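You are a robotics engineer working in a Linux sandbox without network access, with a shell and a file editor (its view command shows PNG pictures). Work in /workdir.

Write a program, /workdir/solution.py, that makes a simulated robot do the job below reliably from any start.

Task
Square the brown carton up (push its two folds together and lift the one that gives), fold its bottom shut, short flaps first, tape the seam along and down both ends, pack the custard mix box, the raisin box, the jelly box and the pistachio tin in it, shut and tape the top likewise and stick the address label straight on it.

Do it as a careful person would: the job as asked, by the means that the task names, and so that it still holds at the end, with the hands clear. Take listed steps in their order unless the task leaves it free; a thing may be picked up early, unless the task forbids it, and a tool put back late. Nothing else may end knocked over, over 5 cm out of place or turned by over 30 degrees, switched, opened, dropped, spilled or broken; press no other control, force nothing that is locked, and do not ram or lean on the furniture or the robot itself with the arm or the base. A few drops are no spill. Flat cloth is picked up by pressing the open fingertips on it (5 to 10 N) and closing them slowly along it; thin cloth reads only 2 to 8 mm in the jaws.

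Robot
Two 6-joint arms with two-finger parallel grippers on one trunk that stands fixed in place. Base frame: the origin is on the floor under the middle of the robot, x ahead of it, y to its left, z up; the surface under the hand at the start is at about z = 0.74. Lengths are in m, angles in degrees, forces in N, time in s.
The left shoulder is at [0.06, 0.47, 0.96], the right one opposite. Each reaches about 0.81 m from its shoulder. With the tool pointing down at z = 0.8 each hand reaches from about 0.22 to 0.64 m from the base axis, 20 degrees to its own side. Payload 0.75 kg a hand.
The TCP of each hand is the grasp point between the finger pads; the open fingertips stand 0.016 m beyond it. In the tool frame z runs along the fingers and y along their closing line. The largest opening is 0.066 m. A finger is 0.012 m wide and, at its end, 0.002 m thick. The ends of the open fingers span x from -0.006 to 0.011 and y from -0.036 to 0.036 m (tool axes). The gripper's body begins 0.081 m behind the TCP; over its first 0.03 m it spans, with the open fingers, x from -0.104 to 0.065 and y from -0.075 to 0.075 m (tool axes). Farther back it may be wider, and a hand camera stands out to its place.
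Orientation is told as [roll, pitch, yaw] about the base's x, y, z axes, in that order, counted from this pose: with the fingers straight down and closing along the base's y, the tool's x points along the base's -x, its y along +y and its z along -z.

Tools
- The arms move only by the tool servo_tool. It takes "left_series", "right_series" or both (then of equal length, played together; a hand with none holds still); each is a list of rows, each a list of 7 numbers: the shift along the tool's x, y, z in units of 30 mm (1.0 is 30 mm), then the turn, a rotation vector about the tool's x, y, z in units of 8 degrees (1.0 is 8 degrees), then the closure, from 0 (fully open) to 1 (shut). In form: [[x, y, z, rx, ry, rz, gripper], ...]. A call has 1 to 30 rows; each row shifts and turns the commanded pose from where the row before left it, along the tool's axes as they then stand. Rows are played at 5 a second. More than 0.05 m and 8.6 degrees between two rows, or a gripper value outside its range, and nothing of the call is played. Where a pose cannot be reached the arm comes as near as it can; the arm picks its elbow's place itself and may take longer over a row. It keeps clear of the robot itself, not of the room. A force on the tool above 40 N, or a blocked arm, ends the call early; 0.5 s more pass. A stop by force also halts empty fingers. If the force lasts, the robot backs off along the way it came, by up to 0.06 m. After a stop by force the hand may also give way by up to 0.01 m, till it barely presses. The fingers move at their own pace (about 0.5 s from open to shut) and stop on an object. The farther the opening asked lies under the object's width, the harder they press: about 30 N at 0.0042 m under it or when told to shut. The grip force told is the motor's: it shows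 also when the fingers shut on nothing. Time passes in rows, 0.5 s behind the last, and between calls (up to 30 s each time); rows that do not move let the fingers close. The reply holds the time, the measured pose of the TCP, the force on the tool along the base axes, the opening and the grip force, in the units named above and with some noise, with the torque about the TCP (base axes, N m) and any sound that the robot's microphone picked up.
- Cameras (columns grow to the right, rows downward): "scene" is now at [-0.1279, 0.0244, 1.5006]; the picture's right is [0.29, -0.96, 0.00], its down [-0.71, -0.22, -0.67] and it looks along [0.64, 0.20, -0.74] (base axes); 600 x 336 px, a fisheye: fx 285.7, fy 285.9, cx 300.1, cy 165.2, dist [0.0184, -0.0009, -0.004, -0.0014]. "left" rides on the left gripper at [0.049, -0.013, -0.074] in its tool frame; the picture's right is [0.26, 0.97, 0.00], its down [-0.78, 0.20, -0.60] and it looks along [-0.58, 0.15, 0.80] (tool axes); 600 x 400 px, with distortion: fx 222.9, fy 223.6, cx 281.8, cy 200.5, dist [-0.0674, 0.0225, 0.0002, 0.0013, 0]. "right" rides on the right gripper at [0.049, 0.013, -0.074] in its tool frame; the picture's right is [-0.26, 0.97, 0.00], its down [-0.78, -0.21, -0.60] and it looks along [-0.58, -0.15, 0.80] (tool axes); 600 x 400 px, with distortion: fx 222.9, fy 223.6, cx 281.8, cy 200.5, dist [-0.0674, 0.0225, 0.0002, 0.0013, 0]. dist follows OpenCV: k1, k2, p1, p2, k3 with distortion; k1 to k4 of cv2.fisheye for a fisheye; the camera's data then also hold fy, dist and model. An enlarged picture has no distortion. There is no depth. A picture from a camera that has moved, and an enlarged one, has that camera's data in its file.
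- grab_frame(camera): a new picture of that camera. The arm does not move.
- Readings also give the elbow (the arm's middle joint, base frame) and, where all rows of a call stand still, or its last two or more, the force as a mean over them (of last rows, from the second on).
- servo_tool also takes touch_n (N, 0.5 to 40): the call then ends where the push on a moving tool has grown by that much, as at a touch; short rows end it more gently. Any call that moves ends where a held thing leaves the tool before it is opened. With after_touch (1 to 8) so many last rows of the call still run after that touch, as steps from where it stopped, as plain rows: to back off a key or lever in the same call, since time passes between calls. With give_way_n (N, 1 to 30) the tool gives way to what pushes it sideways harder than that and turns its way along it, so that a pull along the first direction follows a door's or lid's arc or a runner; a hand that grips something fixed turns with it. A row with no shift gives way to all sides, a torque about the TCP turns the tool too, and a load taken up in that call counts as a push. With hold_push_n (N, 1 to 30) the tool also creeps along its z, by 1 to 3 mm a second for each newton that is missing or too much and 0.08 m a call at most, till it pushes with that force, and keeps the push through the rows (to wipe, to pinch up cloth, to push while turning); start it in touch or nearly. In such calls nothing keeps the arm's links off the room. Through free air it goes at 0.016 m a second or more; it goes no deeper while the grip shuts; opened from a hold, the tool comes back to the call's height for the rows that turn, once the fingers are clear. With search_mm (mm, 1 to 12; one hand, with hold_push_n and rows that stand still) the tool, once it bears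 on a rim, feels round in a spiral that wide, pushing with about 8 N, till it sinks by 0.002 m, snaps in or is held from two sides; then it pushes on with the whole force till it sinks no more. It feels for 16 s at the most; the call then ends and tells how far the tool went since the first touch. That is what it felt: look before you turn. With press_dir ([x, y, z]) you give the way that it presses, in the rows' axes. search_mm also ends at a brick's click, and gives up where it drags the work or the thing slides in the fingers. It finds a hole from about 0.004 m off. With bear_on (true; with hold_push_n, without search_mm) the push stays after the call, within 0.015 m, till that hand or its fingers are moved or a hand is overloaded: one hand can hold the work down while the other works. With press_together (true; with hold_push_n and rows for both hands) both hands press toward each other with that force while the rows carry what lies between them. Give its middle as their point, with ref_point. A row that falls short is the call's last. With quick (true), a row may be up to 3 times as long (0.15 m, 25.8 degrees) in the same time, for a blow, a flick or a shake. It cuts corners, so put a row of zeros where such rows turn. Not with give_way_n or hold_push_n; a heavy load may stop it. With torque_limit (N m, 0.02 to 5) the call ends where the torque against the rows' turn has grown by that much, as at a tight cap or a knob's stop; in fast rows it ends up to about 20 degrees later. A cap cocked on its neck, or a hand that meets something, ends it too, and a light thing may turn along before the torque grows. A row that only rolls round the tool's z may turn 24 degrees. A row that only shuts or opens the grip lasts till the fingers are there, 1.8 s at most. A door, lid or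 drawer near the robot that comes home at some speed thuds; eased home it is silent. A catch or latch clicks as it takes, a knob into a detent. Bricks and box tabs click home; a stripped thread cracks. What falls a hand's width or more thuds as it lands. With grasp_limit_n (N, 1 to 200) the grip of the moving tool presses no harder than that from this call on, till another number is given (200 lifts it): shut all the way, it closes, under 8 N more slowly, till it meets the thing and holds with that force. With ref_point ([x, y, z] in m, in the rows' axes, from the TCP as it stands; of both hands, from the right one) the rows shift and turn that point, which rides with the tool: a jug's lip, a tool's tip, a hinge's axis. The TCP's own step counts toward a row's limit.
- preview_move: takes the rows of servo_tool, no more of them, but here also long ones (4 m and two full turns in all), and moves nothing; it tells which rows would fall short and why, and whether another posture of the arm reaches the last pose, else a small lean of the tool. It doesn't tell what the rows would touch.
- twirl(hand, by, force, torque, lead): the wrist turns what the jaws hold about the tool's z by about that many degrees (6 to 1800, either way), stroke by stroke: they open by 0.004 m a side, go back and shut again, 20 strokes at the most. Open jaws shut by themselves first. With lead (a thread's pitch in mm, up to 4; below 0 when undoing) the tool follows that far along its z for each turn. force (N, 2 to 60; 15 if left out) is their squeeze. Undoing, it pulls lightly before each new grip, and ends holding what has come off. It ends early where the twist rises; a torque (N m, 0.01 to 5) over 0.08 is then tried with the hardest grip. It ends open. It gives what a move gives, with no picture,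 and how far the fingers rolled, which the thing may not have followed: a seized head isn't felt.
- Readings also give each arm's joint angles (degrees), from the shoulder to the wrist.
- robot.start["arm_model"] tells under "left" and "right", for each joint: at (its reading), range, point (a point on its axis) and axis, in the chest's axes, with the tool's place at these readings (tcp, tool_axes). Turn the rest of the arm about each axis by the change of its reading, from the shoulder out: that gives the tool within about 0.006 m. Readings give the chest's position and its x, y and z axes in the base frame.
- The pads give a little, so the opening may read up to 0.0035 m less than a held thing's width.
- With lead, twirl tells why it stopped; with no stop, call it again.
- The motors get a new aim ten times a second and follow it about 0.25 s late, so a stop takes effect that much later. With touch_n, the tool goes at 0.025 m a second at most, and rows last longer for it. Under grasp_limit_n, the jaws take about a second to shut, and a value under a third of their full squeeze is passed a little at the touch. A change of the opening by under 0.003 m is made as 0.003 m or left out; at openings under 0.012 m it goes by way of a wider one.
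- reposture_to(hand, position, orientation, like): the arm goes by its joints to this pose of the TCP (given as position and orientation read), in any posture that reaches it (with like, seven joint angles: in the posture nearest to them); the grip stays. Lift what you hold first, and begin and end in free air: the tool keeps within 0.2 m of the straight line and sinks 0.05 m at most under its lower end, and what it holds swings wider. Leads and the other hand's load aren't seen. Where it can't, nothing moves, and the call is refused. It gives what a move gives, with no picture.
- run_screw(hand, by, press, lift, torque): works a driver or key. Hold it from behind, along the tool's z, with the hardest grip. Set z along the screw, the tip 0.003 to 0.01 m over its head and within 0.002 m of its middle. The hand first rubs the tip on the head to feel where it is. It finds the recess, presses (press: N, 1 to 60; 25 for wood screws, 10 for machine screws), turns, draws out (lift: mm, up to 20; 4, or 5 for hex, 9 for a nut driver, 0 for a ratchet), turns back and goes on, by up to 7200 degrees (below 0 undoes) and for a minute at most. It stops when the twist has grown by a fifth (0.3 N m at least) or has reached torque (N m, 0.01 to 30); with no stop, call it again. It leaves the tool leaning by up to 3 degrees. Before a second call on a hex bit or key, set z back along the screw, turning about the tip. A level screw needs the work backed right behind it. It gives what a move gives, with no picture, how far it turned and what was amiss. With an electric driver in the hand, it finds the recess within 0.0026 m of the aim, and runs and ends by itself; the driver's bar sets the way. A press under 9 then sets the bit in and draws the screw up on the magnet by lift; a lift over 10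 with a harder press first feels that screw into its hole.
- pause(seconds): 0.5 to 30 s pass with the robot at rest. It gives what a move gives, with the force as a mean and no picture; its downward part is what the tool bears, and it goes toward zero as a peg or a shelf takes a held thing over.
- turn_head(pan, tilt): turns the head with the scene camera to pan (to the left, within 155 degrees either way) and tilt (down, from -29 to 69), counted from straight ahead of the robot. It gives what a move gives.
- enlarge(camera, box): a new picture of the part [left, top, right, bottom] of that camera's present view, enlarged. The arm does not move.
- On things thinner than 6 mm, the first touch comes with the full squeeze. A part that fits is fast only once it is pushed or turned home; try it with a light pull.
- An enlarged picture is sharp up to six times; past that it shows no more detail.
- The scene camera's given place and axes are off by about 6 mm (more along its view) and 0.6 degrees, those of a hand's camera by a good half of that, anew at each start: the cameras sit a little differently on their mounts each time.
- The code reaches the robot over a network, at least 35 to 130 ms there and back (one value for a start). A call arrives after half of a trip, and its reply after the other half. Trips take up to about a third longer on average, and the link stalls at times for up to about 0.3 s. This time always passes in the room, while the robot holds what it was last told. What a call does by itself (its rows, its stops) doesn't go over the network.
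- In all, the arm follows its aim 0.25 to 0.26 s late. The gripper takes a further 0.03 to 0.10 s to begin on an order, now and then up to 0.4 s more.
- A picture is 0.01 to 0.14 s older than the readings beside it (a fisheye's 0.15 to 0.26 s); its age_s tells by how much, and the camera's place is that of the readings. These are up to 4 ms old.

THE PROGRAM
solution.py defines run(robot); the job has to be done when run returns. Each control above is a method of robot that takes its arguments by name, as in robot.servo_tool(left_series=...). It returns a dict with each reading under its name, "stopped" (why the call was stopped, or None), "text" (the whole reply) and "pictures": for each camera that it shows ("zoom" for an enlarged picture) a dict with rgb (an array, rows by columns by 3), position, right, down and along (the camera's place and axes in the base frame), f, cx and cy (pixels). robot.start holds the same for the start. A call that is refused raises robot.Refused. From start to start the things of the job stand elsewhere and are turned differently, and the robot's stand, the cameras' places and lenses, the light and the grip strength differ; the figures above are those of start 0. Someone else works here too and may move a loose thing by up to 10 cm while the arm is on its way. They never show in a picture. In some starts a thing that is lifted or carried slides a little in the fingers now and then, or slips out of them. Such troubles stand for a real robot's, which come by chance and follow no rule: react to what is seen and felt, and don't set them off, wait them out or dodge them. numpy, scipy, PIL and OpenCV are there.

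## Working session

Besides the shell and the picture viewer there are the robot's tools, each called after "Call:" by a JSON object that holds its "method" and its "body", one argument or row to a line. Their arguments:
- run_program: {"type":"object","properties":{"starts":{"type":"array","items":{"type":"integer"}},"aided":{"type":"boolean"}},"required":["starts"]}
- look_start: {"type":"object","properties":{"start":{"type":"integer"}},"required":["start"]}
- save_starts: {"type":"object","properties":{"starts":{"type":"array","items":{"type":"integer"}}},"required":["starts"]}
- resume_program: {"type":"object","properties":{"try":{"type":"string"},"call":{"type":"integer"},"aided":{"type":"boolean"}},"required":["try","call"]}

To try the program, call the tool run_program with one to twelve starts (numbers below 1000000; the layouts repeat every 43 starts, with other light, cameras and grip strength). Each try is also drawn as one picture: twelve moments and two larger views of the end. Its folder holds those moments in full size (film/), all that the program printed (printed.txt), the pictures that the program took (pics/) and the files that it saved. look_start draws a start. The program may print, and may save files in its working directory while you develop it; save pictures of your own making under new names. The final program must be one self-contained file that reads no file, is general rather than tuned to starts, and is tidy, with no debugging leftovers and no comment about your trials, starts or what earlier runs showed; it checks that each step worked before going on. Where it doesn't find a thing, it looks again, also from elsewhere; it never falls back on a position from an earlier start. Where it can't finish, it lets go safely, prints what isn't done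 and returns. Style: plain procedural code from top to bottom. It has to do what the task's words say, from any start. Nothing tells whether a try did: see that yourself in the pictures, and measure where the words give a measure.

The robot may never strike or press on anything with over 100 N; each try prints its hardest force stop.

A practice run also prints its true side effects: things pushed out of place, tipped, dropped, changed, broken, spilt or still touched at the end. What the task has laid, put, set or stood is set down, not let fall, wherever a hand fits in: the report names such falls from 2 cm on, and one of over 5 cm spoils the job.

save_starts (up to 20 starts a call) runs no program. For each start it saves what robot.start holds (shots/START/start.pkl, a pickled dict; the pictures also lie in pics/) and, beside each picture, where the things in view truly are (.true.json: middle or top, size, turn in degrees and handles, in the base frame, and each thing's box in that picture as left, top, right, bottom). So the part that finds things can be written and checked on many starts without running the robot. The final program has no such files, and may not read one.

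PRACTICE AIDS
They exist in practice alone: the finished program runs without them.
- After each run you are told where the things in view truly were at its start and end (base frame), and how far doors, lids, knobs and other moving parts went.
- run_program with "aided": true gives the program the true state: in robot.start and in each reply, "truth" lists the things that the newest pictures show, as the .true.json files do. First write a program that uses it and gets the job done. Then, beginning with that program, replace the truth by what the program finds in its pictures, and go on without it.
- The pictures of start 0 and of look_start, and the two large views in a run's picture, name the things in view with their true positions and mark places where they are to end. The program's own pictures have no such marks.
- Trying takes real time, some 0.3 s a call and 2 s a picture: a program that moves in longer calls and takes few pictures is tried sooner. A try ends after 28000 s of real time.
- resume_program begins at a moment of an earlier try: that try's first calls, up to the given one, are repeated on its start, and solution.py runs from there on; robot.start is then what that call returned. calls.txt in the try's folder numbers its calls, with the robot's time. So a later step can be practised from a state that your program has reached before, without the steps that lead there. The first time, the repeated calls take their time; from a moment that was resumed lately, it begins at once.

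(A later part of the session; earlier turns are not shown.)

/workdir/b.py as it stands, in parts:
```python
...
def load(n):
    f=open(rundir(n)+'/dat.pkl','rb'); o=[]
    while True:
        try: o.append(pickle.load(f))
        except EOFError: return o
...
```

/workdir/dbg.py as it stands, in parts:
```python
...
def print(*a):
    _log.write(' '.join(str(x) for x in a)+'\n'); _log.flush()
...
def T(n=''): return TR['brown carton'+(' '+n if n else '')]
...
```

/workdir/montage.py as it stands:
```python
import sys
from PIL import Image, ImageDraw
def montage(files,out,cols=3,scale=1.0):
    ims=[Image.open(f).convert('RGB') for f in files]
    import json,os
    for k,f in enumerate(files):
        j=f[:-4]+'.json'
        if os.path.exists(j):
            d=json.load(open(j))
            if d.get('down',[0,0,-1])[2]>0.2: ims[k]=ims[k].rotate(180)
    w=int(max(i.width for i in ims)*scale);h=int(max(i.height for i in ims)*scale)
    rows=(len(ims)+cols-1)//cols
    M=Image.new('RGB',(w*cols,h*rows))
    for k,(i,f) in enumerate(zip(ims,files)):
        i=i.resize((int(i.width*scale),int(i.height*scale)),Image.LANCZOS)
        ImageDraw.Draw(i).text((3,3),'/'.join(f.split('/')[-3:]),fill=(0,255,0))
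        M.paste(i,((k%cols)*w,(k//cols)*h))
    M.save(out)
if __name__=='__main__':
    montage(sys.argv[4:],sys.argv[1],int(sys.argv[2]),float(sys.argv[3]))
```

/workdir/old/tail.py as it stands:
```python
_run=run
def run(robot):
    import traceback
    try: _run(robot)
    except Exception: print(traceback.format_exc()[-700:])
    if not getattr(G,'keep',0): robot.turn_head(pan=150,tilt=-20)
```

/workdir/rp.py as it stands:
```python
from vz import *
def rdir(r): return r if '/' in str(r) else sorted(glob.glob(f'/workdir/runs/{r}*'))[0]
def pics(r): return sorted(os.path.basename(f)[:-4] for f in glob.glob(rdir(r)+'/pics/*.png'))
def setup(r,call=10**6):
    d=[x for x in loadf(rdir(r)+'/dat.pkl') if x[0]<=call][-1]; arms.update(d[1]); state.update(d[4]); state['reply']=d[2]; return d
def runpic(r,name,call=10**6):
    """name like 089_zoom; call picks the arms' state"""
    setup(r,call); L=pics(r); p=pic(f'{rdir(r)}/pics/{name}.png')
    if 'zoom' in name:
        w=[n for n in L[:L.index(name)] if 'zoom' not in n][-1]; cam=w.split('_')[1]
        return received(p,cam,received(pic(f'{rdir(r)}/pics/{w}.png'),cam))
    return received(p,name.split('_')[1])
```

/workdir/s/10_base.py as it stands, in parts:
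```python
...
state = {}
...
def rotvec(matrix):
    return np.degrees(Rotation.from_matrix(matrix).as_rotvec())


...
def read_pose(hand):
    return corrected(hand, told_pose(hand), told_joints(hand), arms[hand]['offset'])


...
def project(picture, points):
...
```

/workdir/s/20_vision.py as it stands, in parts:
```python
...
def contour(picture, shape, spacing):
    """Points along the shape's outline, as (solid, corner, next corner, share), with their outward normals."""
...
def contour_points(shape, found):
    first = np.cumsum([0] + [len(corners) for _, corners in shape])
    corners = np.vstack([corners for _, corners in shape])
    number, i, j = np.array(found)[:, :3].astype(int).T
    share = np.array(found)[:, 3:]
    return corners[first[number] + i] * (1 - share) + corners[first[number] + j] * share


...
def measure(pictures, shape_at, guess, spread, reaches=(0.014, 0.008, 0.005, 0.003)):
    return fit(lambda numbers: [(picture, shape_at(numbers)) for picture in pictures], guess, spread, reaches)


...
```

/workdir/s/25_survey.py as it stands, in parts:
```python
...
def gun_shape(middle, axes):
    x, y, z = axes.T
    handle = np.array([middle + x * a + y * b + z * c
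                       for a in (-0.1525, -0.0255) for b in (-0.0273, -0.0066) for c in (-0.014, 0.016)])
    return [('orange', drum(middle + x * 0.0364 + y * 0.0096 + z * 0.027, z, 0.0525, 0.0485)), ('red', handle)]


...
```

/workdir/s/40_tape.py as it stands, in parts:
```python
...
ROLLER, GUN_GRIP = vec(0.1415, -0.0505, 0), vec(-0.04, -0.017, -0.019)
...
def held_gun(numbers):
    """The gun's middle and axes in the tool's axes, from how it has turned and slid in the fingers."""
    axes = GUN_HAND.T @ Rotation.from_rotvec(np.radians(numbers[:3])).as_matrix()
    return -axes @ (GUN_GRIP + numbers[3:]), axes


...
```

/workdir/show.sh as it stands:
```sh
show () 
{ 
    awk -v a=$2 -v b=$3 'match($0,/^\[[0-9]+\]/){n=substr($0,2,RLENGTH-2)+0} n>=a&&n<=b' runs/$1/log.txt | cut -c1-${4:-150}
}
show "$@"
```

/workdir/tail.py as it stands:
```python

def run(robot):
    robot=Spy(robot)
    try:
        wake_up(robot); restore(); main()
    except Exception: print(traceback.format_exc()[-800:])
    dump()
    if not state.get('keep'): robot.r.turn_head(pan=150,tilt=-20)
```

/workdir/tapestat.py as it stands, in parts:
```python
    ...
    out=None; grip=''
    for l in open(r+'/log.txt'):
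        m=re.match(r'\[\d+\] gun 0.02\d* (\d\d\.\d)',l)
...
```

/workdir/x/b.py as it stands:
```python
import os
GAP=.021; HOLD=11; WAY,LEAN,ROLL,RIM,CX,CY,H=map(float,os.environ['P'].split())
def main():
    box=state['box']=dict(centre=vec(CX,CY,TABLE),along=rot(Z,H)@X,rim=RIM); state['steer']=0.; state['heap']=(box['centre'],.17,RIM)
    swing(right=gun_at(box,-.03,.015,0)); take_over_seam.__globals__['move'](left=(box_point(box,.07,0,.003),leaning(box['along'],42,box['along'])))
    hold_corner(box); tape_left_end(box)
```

View /workdir/v/m.png

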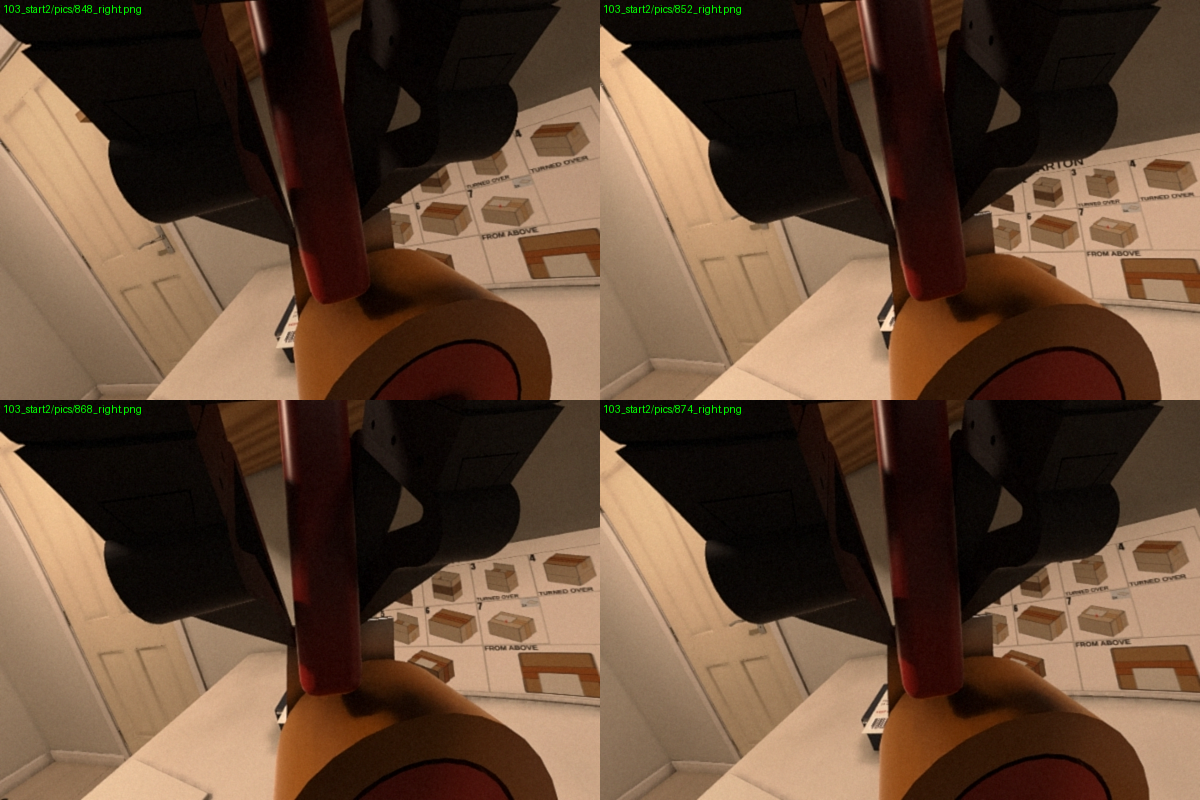

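```bash
cd /workdir && cat vz.py | head -40; cat > /tmp/t.py <<'E'
from rp import *
import re
r='103_start2'
names=[n for n in pics(r) if n.endswith('right')][-14:]
log=[l for l in open(rdir(r)+'/log.txt') if 'dR=' in l][-14:]
cur=None
for n,l in zip(names,log):
    call=int(l[1:l.index(']')])+1
    p=runpic(r,n,call); tips,hand=read_pose('right')
    def shape_at(numbers):
        middle, axes = held_gun(numbers)
        return gun_shape(tips + hand @ middle, hand @ axes)
    g=state['gun'].copy()
    base=g
    nums,share,count=measure([p],shape_at,g,(3,5,5,0.002,0.001,0.002),(0.008,0.005,0.003,0.002))
    m0,a0=held_gun(g); m1,a1=held_gun(nums)
    d=(m1+a1@ROLLER)-(m0+a0@ROLLER)
    print(n,l[l.index(' g'):].strip()[:60],'| fit dR',np.round(rotvec(a0.T@a1),1),'roller',np.round(a0.T@d*1000,1),np.round(nums[3:]*1000,1),round(share,2),count)
    im=p['rgb'].copy(); sh=shape_at(nums); f,_=contour(p,sh,4)
    for u,v in project(p,contour_points(sh,f)): cv2.circle(im,(int(round(u)),int(round(v))),1,(0,255,255),-1)
    cv2.imwrite(f'v/g_{n}.png',im[...,::-1])
E
PYTHONPATH=.:$PYTHONPATH python3 /tmp/t.py; python3 montage.py v/m.png 2 1.0 v/g_848_right.png v/g_874_right.png
```

```text
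from cal import *
COL={'custard mix box':'yellow','raisin box':'purple','jelly box':'red','pistachio tin':'green'}
def tshape(things,carton=True):
    S=[]
    for t in things:
        if t['name'] in COL:
            top=vec(*t['centre'])+Z*t['size'][2]/2
            S.append((COL[t['name']],drum(top,Z,.0275,.043) if 'tin' in t['name'] else block(top,vec(cos(t['yaw']),sin(t['yaw']),0),t['size'])))
        if t['name']=='brown carton' and carton:
            a=-vec(cos(t['yaw']),sin(t['yaw']),0); S.append(('brown',block(vec(*t['centre'][:2],.75)-a*.075,a,(.364,.264,.01))))
    return S
def draw(p,shape,reach=.004,scale=1,crop=0):
    im=cv2.resize(p['rgb'],None,fx=scale,fy=scale,interpolation=cv2.INTER_CUBIC)
    f,n=contour(p,shape,3)
    if not f: return im
    P=project(p,contour_points(shape,f))
    for u,v in (P+.5)*scale-.5: cv2.circle(im,(int(round(u)),int(round(v))),0,(0,255,255),-1)
    for u,v in (match_edges(p,shape,reach)[2]+.5)*scale-.5: cv2.circle(im,(int(round(u)),int(round(v))),0,(0,0,255),-1)
    if crop:
        c=((P.min(0)+P.max(0))/2*scale).astype(int); im=np.pad(im,((crop,crop),(crop,crop),(0,0)))[c[1]+crop//2:c[1]+crop*3//2,c[0]+crop//2:c[0]+crop*3//2]
    return im
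def sheet(ims,cols,name='v/m.png'):
    h=max(i.shape[0] for i in ims); w=max(i.shape[1] for i in ims); ims=[np.pad(i,((0,h-i.shape[0]),(0,w-i.shape[1]),(0,0))) for i in ims]
    ims+=[ims[0]*0]*(-len(ims)%cols); save(np.vstack([np.hstack(ims[i:i+cols]) for i in range(0,len(ims),cols)]),name)
848_right g22.0 true=-87,9,25 dR=9,1,1 c=366,-212 | fit dR [-0.7 -1.5  0.9] roller [0.8 2.9 5.7] [ 1.3  0.1 -3.8] 0.84 82
850_right g22.0 true=-76,-17,13 dR=-2,-2,-1 c=366,-212 | fit dR [ 0.7 -1.9 -0.9] roller [-0.7 -3.1  6.3] [ 1.5 -0.1 -4. ] 0.8 74
852_right g22.0 true=-49,-13,14 dR=4,-3,-1 c=366,-212 | fit dR [ 0.9 -3.8 -1.6] roller [-2.  -5.4 12. ] [ 1.3  0.1 -4.1] 0.77 74
854_right g22.0 true=-47,-11,18 dR=0,-3,-2 c=366,-212 | fit dR [ 0.9 -3.6 -1.8] roller [-2.1 -5.7 11.3] [ 1.4 -0.3 -3.7] 0.74 70
856_right g21.7 true=-85,13,21 dR=17,0,-1 c=366,-212 | fit dR [ 0.7 -3.3 -1.4] roller [-1.5 -4.3 11.1] [ 1.3 -0.5 -4.3] 0.83 78
858_right g22.7 true=-78,13,14 dR=20,0,-5 c=366,-212 | fit dR [ 1.4 -3.6 -5.2] roller [ -5.5 -16.4  10.7] [ 2.2 -0.3 -3.8] 0.67 58
860_right g22.7 true=-37,-13,13 dR=6,-3,-5 c=366,-212 | fit dR [ 1.2 -3.5 -5.4] roller [ -5.1 -17.2  10.7] [ 1.6 -0.1 -4. ] 0.79 69
862_right g22.0 true=-50,-1,17 dR=0,-1,-2 c=366,-212 | fit dR [ 0.1 -1.6 -1.5] roller [-1.2 -4.6  5.4] [ 1.8 -0.2 -3.5] 0.84 80
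864_right g21.7 true=-82,2,21 dR=1,0,-1 c=366,-212 | fit dR [ 0.4 -0.9 -1.2] roller [-0.7 -4.2  3.2] [ 1.8  0.1 -3.8] 0.9 86
866_right g22.7 true=-71,-19,13 dR=-2,-3,-5 c=366,-212 | fit dR [ 1.7 -3.4 -5.4] roller [ -5.4 -17.   10.1] [ 2.  -0.7 -4.1] 0.76 67
868_right g23.1 true=-31,-23,15 dR=3,-5,-7 c=366,-212 | fit dR [ 2.9 -5.4 -6.6] roller [ -7.6 -21.6  15.5] [ 1.9 -0.2 -4.3] 0.73 64
870_right g22.0 true=-46,-11,20 dR=-8,-1,-3 c=366,-212 | fit dR [ 0.7 -1.  -2.3] roller [-1.7 -7.2  2.9] [ 2.1 -0.2 -3.4] 0.91 86
872_right g22.0 true=-79,3,22 dR=2,0,-2 c=366,-212 | fit dR [ 0.7 -0.9 -1.9] roller [-1.4 -6.3  2.7] [ 2.  -0.1 -3.7] 0.89 83
874_right g22.7 true=-76,-40,14 dR=-17,-5,-6 c=366,-212 | fit dR [ 1.9 -3.1 -5.3] roller [ -5.4 -16.6   9. ] [ 2.4 -0.6 -4. ] 0.74 63
```

View /workdir/v/m.png

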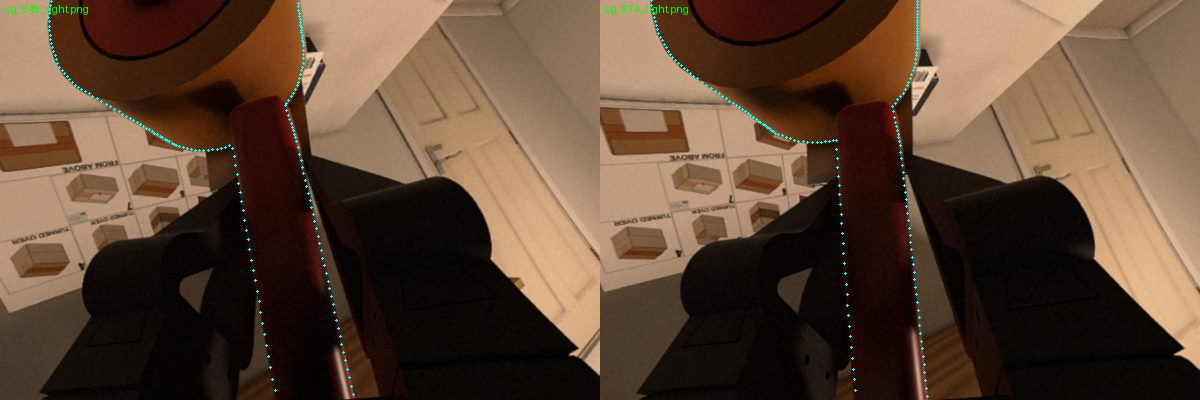

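```bash
cd /workdir && ./show.sh 101_start45 214 262 150 | head -48; ls runs | grep ^102; cut -c1-200 runs/102_*/log.txt; ls runs/102_*/
```

```text
[214] seen 21 scene 54,43713 [ 0.  0. -0. -0.] 0.63 130
[214] seen 22 right 54,43713 [ 0.  0. -0. -0.] 0.63 130
[214] hang true=-211,-23,30 dR=-2,-1,0 c=377,-210
[216] -0.124 -0.044  -124,-1,-47 g21.7 true=-122,-7,-47 dR=-1,-1,-1 c=377,-210
[217] -0.122 -0.044 rip -121,-1,-45 g22.0 true=-120,-3,-48 dR=0,0,1 c=376,-211
[218] -0.122 -0.022 rip -119,-4,-24 g22.0 true=-121,-6,-34 dR=0,0,3 c=376,-211
[219] -0.124 -0.022  -120,-1,-22 g22.0 true=-122,-4,-31 dR=-1,-1,3 c=376,-211
[220] -0.122 -0.022  -119,0,-23 g22.0 true=-120,-3,-30 dR=0,-1,2 c=376,-211
[221] -0.122 0 rip -119,0,-3 g22.0 true=-121,-4,-14 dR=-1,-1,3 c=376,-211
[222] -0.124 0  -122,0,-1 g22.0 true=-123,-5,-9 dR=-1,-1,2 c=376,-211
[223] -0.122 0  -118,-1,-3 g22.0 true=-120,-3,-13 dR=0,-1,3 c=376,-211
[224] -0.118 0.016 rip -105,3,21 g22.0 true=-109,-2,12 dR=-1,-1,3 c=376,-211
[225] -0.1 0.026  -92,-2,25 g22.0 true=-97,-3,20 dR=1,0,2 c=376,-211
[226] -0.096 0.024 rip -77,4,33 g27.0 true=-15,-2,18 dR=12,-7,-13 c=376,-211
[227] -0.096 0.015  -70,7,36 g27.0 true=-11,7,16 dR=15,-6,-13 c=377,-210
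[228] -0.062 0.015 rip -39,6,38 g27.4 true=20,7,16 dR=16,-7,-14 c=377,-210
[229] -0.03 0.015 rip -8,3,38 g27.4 true=54,-3,18 dR=12,-8,-14 c=377,-210
[234] 0.01 0.015  21,8,47 g27.4 true=77,6,15 dR=14,-7,-14 c=378,-209
[235] 0.01 0.022 rip 26,2,49 g27.0 true=76,7,15 dR=16,-6,-13 c=374,-212
[236] -0.03 0.022 rip -8,-3,41 g26.6 true=46,1,15 dR=16,-6,-12 c=375,-212
[237] -0.03 0.015  -13,0,37 g28.1 true=50,-1,17 dR=15,-7,-14 c=377,-210
[238] 0.01 0.015  26,4,41 g30.4 true=90,11,15 dR=23,-8,-16 c=379,-209
[239] 0.01 0.022 rip 35,-1,45 g27.4 true=90,0,15 dR=18,-8,-13 c=375,-212
[240] -0.03 0.022 rip, rip -10,-4,38 g27.4 true=47,-4,15 dR=18,-7,-13 c=376,-211
[241] -0.03 0.015  -11,-4,27 g31.5 true=61,-8,16 dR=20,-9,-17 c=380,-208
[242] 0.01 0.015  47,-6,20 g33.4 true=126,-13,6 dR=20,-11,-19 c=379,-209
[243] 0.01 0.022  53,-5,23 g31.5 true=123,-11,3 dR=22,-11,-17 c=376,-211
[244] -0.03 0.022  -15,3,35 g27.0 true=45,-18,18 dR=13,-11,-14 c=376,-211
[245] -0.03 0.015  -12,-7,20 g31.5 true=68,-33,20 dR=14,-15,-18 c=375,-212
TROUBLE [245] shut and tape the bottom: the tape does not stick to the seam lay_along:1478<tape_left_end:1540<shut_and_tape:1946<attempt:2031
STOP 249 stopped in row 3 (right hand): the force on the tool passed its limit at 40 N (the readings are from after the
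TROUBLE [249] draw the right hand back: a move was stopped in row 3 (right hand): the force on the tool passed its limit at 40 N (the readings are fro
STOP 253 stopped in row 3 (right hand): the force on the tool passed its limit at 40 N (the readings are from after the
TROUBLE [253] draw the right hand back: a move was stopped in row 3 (right hand): the force on the tool passed its limit at 40 N (the readings are fro
STOP 257 stopped in row 3 (right hand): the force on the tool passed its limit at 40 N (the readings are from after the
TROUBLE [257] draw the right hand back: a move was stopped in row 3 (right hand): the force on the tool passed its limit at 40 N (the readings are fro
STOP 259 stopped in row 1 (right hand): the force on the tool changed by as much as was asked; the commanded pose now l
102_start45
[1] -0.096 0.024 snap, rip, snap -89,2,28 g11.0 true=-90,-167,6 dR=14,-30,5 c=376,-211
   T {'name': 'red tape gun', 'centre': [0.37, -0.404, 1.046], 'size': [0.307, 0.125, 0.058], 'yaw': -164.0, 'tilt': 59, 'foot_top_z': [0.891, 1.202], 'handles': [[0.411, -0.375, 1.127]]}
[5] -0.096 0.015  -88,-13,-2 g11.0 true=-93,-203,2 dR=-5,-34,-1 c=376,-211
   T {'name': 'red tape gun', 'centre': [0.36, -0.401, 1.029], 'size': [0.307, 0.125, 0.058], 'yaw': -154.0, 'tilt': 54, 'foot_top_z': [0.88, 1.177], 'handles': [[0.401, -0.363, 1.106]]}
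calls.txt
dat.pkl
film
film.png
log.txt
pics
printed.txt
r1.jpg
r2.jpg
solution.py
z1.jpg
z2.jpg
```

```bash
cd /workdir && grep -c . /dev/null; for r in runs/09[3-9]_* runs/10[01]_*; do awk -v r=$r '/ g[0-9.]+ true=/{match($0,/ g[0-9.]+ /); g=substr($0,RSTART+2,RLENGTH-3)+0; if ((g<20.5||g>24.5) && !d) {print r, $0; d=1}}' $r/log.txt; done | cut -c1-150; grep -h ' hang ' runs/09[3-9]_*/log.txt runs/10[01]_*/log.txt | wc -l; grep -H 'does not sit' runs/09[3-9]_*/log.txt runs/10[01]_*/log.txt | cut -c1-120; grep -H "leaves\|left the" runs/09[3-9]_*/log.txt runs/10[01]_*/log.txt | grep -v 'seam bare' | cut -c1-170
```

```text
0
runs/093_start25 [190] -0.096 0.024 rip -78,9,48 g25.8 true=-18,4,15 dR=10,-6,-11 c=375,-212
runs/101_start45 [226] -0.096 0.024 rip -77,4,33 g27.0 true=-15,-2,18 dR=12,-7,-13 c=376,-211
runs/101_start48 [808] -0.096 0.015  -88,-6,3 g25.4 true=-53,-17,17 dR=13,-6,-11 c=369,-223
76
runs/093_start25/log.txt:STOP 505 stopped in row 4 (right hand): the held thing left the tool; the commanded pose is now the measured one
runs/093_start25/log.txt:TROUBLE [505] pack the jelly box: a move was stopped in row 4 (right hand): the held thing left the tool; the commanded pose is now the measured 
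runs/095_start27/log.txt:STOP 330 stopped in row 4 (left hand): the held thing left the tool; the commanded pose is now the measured one
runs/095_start27/log.txt:TROUBLE [330] pack the custard mix box: a move was stopped in row 4 (left hand): the held thing left the tool; the commanded pose is now the meas
runs/101_start44/log.txt:STOP 373 stopped in row 4 (right hand): the held thing left the tool; the commanded pose is now the measured one
runs/101_start44/log.txt:TROUBLE [373] pack the pistachio tin: a move was stopped in row 4 (right hand): the held thing left the tool; the commanded pose is now the measu
runs/101_start49/log.txt:STOP 316 stopped in row 4 (left hand): the held thing left the tool; the commanded pose is now the measured one
runs/101_start49/log.txt:TROUBLE [316] pack the custard mix box: a move was stopped in row 4 (left hand): the held thing left the tool; the commanded pose is now the meas
runs/101_start49/log.txt:STOP 364 stopped in row 4 (right hand): the held thing left the tool; the commanded pose is now the measured one
runs/101_start49/log.txt:TROUBLE [364] pack the custard mix box: a move was stopped in row 4 (right hand): the held thing left the tool; the commanded pose is now the meaawk: fatal: cannot open file `runs/098_start2/log.txt' for reading: No such file or directory
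```

```bash
cd /workdir && python3 - <<'E'
import b,numpy as np
np.set_printoptions(precision=1,suppress=True,linewidth=200)
for r,a,c in (('101_start45',222,228),('093_start25',186,191),('101_start44',174,182),('101_start2',784,790),('102_start45',0,2)):
    print(r)
    for x in b.load(r):
        if a<=x[0]<=c: print(x[0],np.delete(x[2]['right_joint angles'],2),x[1]['right']['joints'],x[2]['time_s'],x[2]['right_force'],x[2]['right_finger_gap'],x[2].get('heard'))
E
sed -n 224,228p runs/101_start45/calls.txt | cut -c1-400; python3 montage.py v/m.png 2 1.0 runs/102_start45/z1.jpg runs/102_start45/r1.jpg
```

```text
101_start45
222 [-18.1  27.1  85.8  60.8  84.7 -46.3] [-20.   26.5  85.8  65.4  83.7 -47. ] 406.9 [-5.1, 0.6, -3.8] 0.022 None
223 [-17.9  26.7  86.8  60.6  84.1 -46.5] [-19.9  26.2  86.4  65.5  83.5 -47.2] 408.0 [10.5, -8.6, -5.5] 0.022 None
224 [-11.9  12.1  90.1  52.   76.2 -41.4] [-14.2  11.8  89.5  55.8  75.2 -44.2] 411.2 [4.7, -3.2, -3.3] 0.022 rip
225 [ -0.1  -2.6  95.1  36.3  64.7 -34.7] [ -2.1  -2.7  94.5  40.6  63.8 -36.3] 414.7 [5.0, -0.1, -2.5] 0.022 None
226 [  9.2  -8.7  97.3  24.9  57.8 -24.3] [  7.   -7.9  96.7  28.2  57.1 -28.9] 417.3 [1.6, 1.1, 1.5] 0.027 rip
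227 [ 13.3 -11.9  99.8  18.8  53.7 -17.5] [ 11.8 -10.3  99.6  21.2  53.  -24.9] 418.8 [2.9, -3.3, 20.7] 0.027 None
228 [ 24.4 -15.5 102.1   4.7  50.   -2.3] [ 23.5 -13.8 102.2   7.1  49.7 -10.5] 421.4 [5.2, -1.5, 24.1] 0.0274 rip
093_start25
186 [-20.9  27.4  84.2  65.   89.6 -47.6] [-20.6  27.3  84.3  63.7  85.9 -46.2] 355.5 [-5.7, 2.2, -3.6] 0.0221 None
187 [-20.9  27.5  84.3  65.   89.2 -47.4] [-20.4  27.   84.8  63.7  85.7 -46.3] 356.6 [11.3, -9.6, -4.2] 0.0221 None
188 [-14.3  12.7  88.3  56.3  81.7 -42.8] [-14.8  12.5  88.2  54.1  77.6 -43.4] 359.9 [5.8, -1.5, -5.0] 0.0218 rip
189 [ -3.5  -2.1  92.9  40.9  70.3 -35.9] [ -2.7  -2.1  93.3  39.   66.4 -35.4] 363.4 [5.8, -0.6, -3.6] 0.0218 None
190 [  5.4  -9.2  95.3  30.6  63.2 -25.7] [  6.2  -7.6  95.8  27.   60.  -28.2] 365.4 [3.2, -0.6, 7.0] 0.0258 rip
191 [  9.7 -12.4  98.3  24.2  58.7 -18.2] [ 10.8 -10.5  99.2  20.3  55.9 -24.5] 366.9 [4.8, -1.6, 20.5] 0.0271 rip
101_start44
174 [-20.1  29.7  85.8  63.9  86.  -51.6] [-20.2  29.1  85.7  64.4  84.4 -50. ] 335.0 [11.4, -8.9, -4.9] 0.022 None
175 [-20.1  28.2  84.1  63.8  87.9 -49.2] [-20.2  27.4  84.   64.1  85.9 -46.9] 336.6 [2.5, -3.0, -7.0] 0.022 rip
176 [-20.3  28.2  83.4  63.6  87.7 -48.6] [-20.3  27.8  83.4  64.1  86.1 -46.7] 337.6 [-6.3, 1.1, -3.8] 0.022 None
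177 [-20.   28.   84.3  63.6  87.3 -48.2] [-20.2  27.5  83.9  64.2  85.9 -46.8] 338.8 [11.9, -10.2, -4.4] 0.022 None
178 [-13.8  13.4  88.1  55.3  79.7 -44.4] [-14.7  12.9  87.5  54.7  77.8 -44.4] 342.0 [6.0, -1.5, -3.8] 0.022 rip
179 [ -3.4  -1.9  93.6  40.5  68.  -38.7] [ -2.9  -2.   93.1  40.1  66.4 -37.2] 345.4 [5.1, -0.4, -2.8] 0.022 None
180 [  5.3  -8.1  96.5  29.6  61.3 -32. ] [  6.   -7.8  95.9  28.4  59.7 -30.4] 347.5 [5.3, -0.3, -1.3] 0.022 None
181 [ 10.4 -10.5  99.7  22.3  57.2 -28.2] [ 10.9 -10.   98.6  21.6  55.4 -26.6] 348.9 [4.9, 0.4, 6.1] 0.0217 None
182 [ 21.8 -13.5 101.7   9.1  53.6 -14.7] [ 22.8 -12.7 100.5   8.1  51.9 -12.7] 351.5 [3.2, -0.8, 6.8] 0.0217 rip
101_start2
784 [-20.6  28.5  99.8  63.1  77.6 -59.6] [-23.   27.9  99.6  68.1  77.  -60.8] 1432.6 [8.3, -7.8, -7.0] 0.022 None
785 [-13.6  11.1 106.4  56.1  67.8 -53.7] [-16.7  10.7 105.9  60.5  66.1 -57.1] 1435.8 [4.9, -1.5, -6.2] 0.022 rip
786 [ -0.8  -5.6 112.2  41.7  52.2 -43. ] [ -2.9  -5.5 111.8  45.9  51.2 -45.3] 1439.3 [5.9, -1.4, -4.5] 0.022 None
787 [  9.2 -11.4 114.6  27.7  44.3 -30.8] [  7.1 -11.4 114.2  31.4  43.  -33.3] 1441.3 [5.8, 0.6, -3.5] 0.0217 None
788 [ 14.7 -13.3 116.9  18.1  40.2 -22.9] [ 12.6 -12.9 116.1  22.3  38.4 -25.8] 1442.8 [3.8, -0.3, 5.8] 0.022 rip
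789 [ 27.1 -15.  117.7  -1.3  36.8  -1.1] [ 25.6 -14.2 116.6   2.3  35.5  -3.4] 1445.4 [1.2, -1.5, 10.4] 0.0217 rip, rip
790 [ 33.4 -13.6 116.4  -8.4  36.9   9.3] [ 32.1 -13.7 116.1  -5.2  35.7   7.6] 1447.5 [-1.8, -3.2, 8.9] 0.0217 rip
102_start45
0 [ -0.1  -2.6  95.1  36.3  64.7 -34.7] [ -2.1  -2.7  94.5  40.6  63.8 -36.3] 414.7 [5.8, -0.9, -2.7] 0.022 None
1 [  9.   -8.9  97.8  24.2  57.2 -27.4] [  7.   -7.9  96.7  28.2  57.1 -28.9] 417.2 [2.5, -0.3, -2.9] 0.011 snap, rip, snap
2 [  9.   -8.9  97.8  24.2  57.2 -27.4] [  7.   -7.9  96.7  28.2  57.1 -28.9] 417.2 [2.5, -0.3, -2.9] 0.011 snap, rip, snap
224 411.2 s servo_tool
225 414.7 s servo_tool
226 417.3 s servo_tool
227 418.8 s servo_tool
228 421.4 s servo_tool
```

View /workdir/v/m.png

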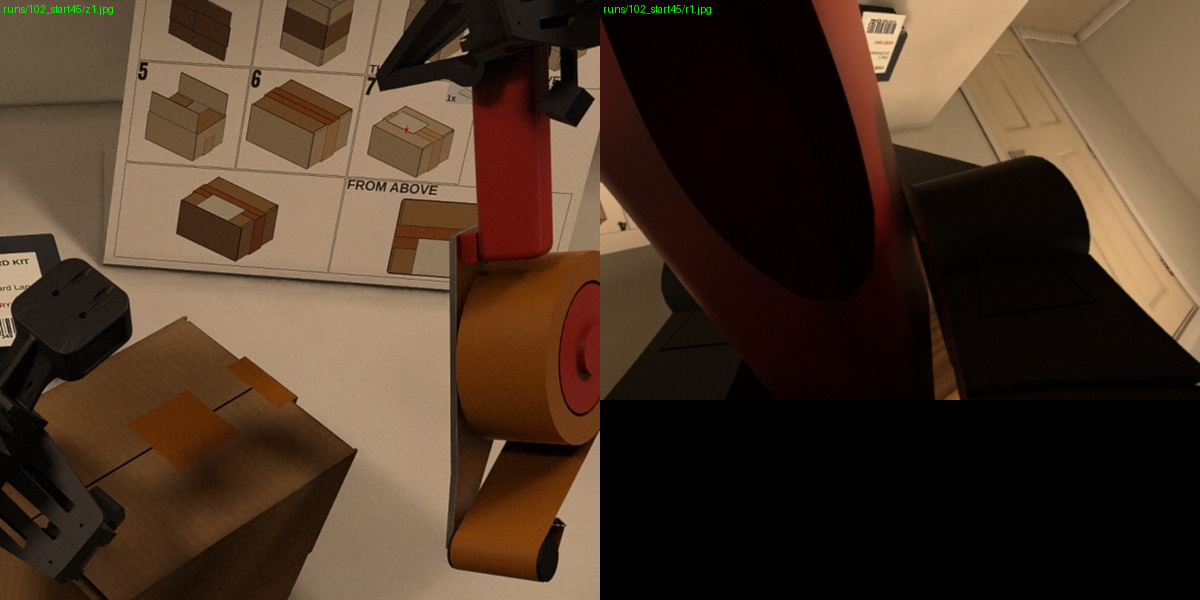

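```bash
cd /workdir && ./show.sh 101_start54 566 640 120 | head -62; ./show.sh 101_start44 182 215 120 | head -34
```

```text
[568] seen 47 scene 344,45714 [0.5 0.  0.  0. ] 0.57 120
[568] seen 48 right 344,45714 [0.5 0.  0.  0. ] 0.57 120
[568] hang true=-211,-5,29 dR=1,0,0 c=368,-222
[571] -0.124 -0.044  -124,0,-47 g21.8 true=-121,-5,-48 dR=-1,0,0 c=368,-222
[572] -0.122 -0.044 rip -122,1,-44 g22.1 true=-121,-3,-52 dR=0,0,2 c=368,-222
[573] -0.122 -0.022  -118,-3,-22 g23.0 true=-120,-9,-38 dR=-1,0,5 c=368,-222
[574] -0.124 -0.022  -121,1,-22 g23.0 true=-123,-5,-38 dR=-1,-1,5 c=368,-222
[575] -0.122 -0.022  -118,-2,-24 g23.0 true=-122,-7,-42 dR=-1,0,6 c=368,-222
[576] -0.122 0  -117,-1,0 g23.0 true=-121,-8,-20 dR=-1,-1,6 c=368,-222
[577] -0.124 0  -121,2,1 g23.0 true=-125,-4,-17 dR=-1,0,6 c=368,-222
[578] -0.122 0 rip -117,0,0 g23.0 true=-121,-7,-18 dR=-2,-1,6 c=368,-222
[579] -0.118 0.016  -106,1,23 g23.0 true=-114,-1,7 dR=0,0,6 c=368,-222
[580] -0.1 0.026  -94,1,31 g21.8 true=-91,-3,26 dR=0,0,1 c=368,-222
[581] -0.096 0.024  -87,1,29 g21.8 true=-85,-5,24 dR=-3,0,1 c=368,-222
[582] -0.096 0.015 rip -86,-5,17 g21.8 true=-81,-3,14 dR=5,0,0 c=368,-222
[583] -0.062 0.015 rip, rip -57,-3,17 g21.8 true=-51,-11,15 dR=-3,-1,-1 c=368,-222
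[584] -0.03 0.015 rip -27,-1,17 g21.8 true=-22,-10,14 dR=-5,-1,-1 c=368,-222
[589] 0.01 0.015 rip, rip 5,4,17 g21.8 true=9,-5,15 dR=-1,-2,0 c=369,-222
[590] 0.045 0.015 rip 41,1,14 g23.0 true=29,-4,15 dR=0,-1,5 c=369,-222
[591] 0.08 0.015 rip 79,-1,11 g23.0 true=64,-6,14 dR=0,-1,6 c=369,-222
[592] 0.092 0.015 rip, rip 101,0,8 g23.0 true=89,-7,14 dR=0,-1,6 c=369,-222
[593] 0.106 0.012  119,2,3 g22.1 true=124,-4,0 dR=0,-1,-1 c=369,-222
[594] 0.122 0  132,1,-14 g22.1 true=138,-3,-19 dR=-1,0,-2 c=369,-222
[595] 0.126 -0.008  132,2,-17 g22.1 true=139,-4,-23 dR=-1,-1,-2 c=369,-222
[596] 0.124 -0.008  129,1,-17 g22.1 true=135,-6,-24 dR=-1,-1,-2 c=369,-222
[597] 0.122 -0.008  114,1,-17 g22.1 true=121,-5,-24 dR=-1,-1,-2 c=369,-222
[598] 0.122 -0.025  114,-1,-29 g22.1 true=121,-6,-37 dR=-1,0,-3 c=369,-222
[599] 0.124 -0.025  130,-1,-33 g22.1 true=137,-8,-40 dR=-1,-1,-3 c=369,-222
[600] 0.122 -0.025  112,0,-33 g22.4 true=121,-6,-44 dR=-1,-1,-3 c=369,-222
[601] 0.122 -0.042  112,0,-47 g22.4 true=121,-5,-57 dR=-1,0,-3 c=369,-222
[602] 0.124 -0.042  127,0,-49 g22.4 true=137,-5,-61 dR=-1,0,-4 c=369,-222
[603] 0.122 -0.042 snap, rip 112,2,-50 g22.7 true=122,-3,-62 dR=-1,0,-4 c=369,-222
[604] 0.124 -0.008  128,-2,-19 g22.4 true=137,-8,-30 dR=-1,-1,-3 c=369,-222
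[605] 0.122 -0.008 snap, rip 110,1,-16 g22.7 true=120,-4,-30 dR=-1,0,-5 c=369,-222
[606] 0.122 -0.025  112,1,-29 g22.7 true=122,-5,-42 dR=-1,-1,-5 c=369,-222
[607] 0.124 -0.025  129,-2,-31 g22.7 true=140,-7,-46 dR=-1,0,-5 c=369,-222
[608] 0.122 -0.025 rip 109,0,-32 g23.0 true=120,-5,-47 dR=-1,-1,-5 c=369,-222
[609] 0.122 -0.042  112,2,-46 g23.0 true=123,-3,-62 dR=-1,0,-5 c=369,-222
[610] 0.124 -0.042  129,-2,-47 g23.0 true=141,-7,-62 dR=-1,0,-5 c=369,-222
[611] 0.122 -0.042  108,1,-47 g23.0 true=121,-3,-64 dR=-1,0,-6 c=369,-222
[612] 0.145 -0.042  153,-3,-49 g23.0 true=172,-10,-60 dR=-1,-1,-6 c=369,-222
[625] seen 49 scene 371,-224 [121.   -2.4] 0.80 150
  tape 0.42 [1.1 1.1 1.2 1.2 1.1 1.1 1.2 1.2 1.1 1.2 1.1 1.1 1.2 1.1]
  tape 0.47 [0.5 0.4 0.6 0.7 0.7]
  tape 0.52 [0.9 0.9 0.9 0.9 1. ]
TROUBLE [630] shut and tape the top: the tape leaves part of the seam bare shut_and_tape:1952<attempt:2031
[182] -0.062 0.015 rip -57,-5,15 g21.7 true=-57,-4,14 dR=1,0,0 c=376,-213
[183] -0.03 0.015 rip -27,-3,15 g21.7 true=-27,-2,14 dR=1,0,-1 c=376,-213
[188] 0.01 0.015 rip, rip 8,2,15 g21.7 true=9,-4,15 dR=-2,-1,-1 c=376,-213
[189] 0.045 0.015 rip 44,0,15 g21.7 true=44,-5,15 dR=-1,-1,0 c=376,-213
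[190] 0.08 0.015 rip, rip 80,1,14 g21.7 true=77,-4,15 dR=0,-1,1 c=376,-213
[191] 0.092 0.015 rip 97,1,13 g22.0 true=93,-3,14 dR=1,-1,1 c=376,-213
[192] 0.106 0.012  121,0,0 g21.7 true=121,-6,0 dR=-1,-1,0 c=376,-213
[193] 0.122 0  132,3,-9 g21.7 true=132,-4,-9 dR=0,-1,0 c=376,-213
[194] 0.126 -0.008  132,3,-12 g21.7 true=131,-4,-11 dR=0,-1,0 c=376,-213
[195] 0.124 -0.008  128,1,-14 g21.7 true=128,-4,-15 dR=0,-1,-1 c=376,-213
[196] 0.122 -0.008 rip 118,1,-12 g22.0 true=121,-1,-15 dR=0,-1,-1 c=376,-213
[197] 0.122 -0.025  117,1,-25 g22.0 true=120,-3,-28 dR=0,-1,-2 c=376,-213
[198] 0.124 -0.025  130,-1,-26 g22.0 true=133,-5,-31 dR=-1,-1,-2 c=376,-213
[199] 0.122 -0.025  115,1,-28 g22.0 true=120,-3,-32 dR=-1,-1,-2 c=378,-215
[200] 0.122 -0.042 rip 115,1,-39 g22.0 true=121,-4,-45 dR=0,-1,-2 c=378,-214
[201] 0.124 -0.042  128,-1,-43 g22.0 true=135,-6,-49 dR=-1,-1,-3 c=378,-214
[202] 0.122 -0.042  113,2,-44 g22.0 true=119,0,-48 dR=0,0,-2 c=380,-215
[203] 0.122 -0.046  112,-1,-45 g22.0 true=121,-4,-50 dR=0,-1,-2 c=380,-215
[204] 0.122 -0.046  112,-2,-44 g22.0 true=121,-5,-47 dR=0,-1,-2 c=380,-215
[205] 0.122 -0.046 snap 112,-2,-44 g22.0 true=122,-5,-46 dR=0,0,-2 c=380,-215
[206] 0.145 -0.042  151,-3,-40 g22.0 true=158,-4,-42 dR=0,0,-2 c=380,-215
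```

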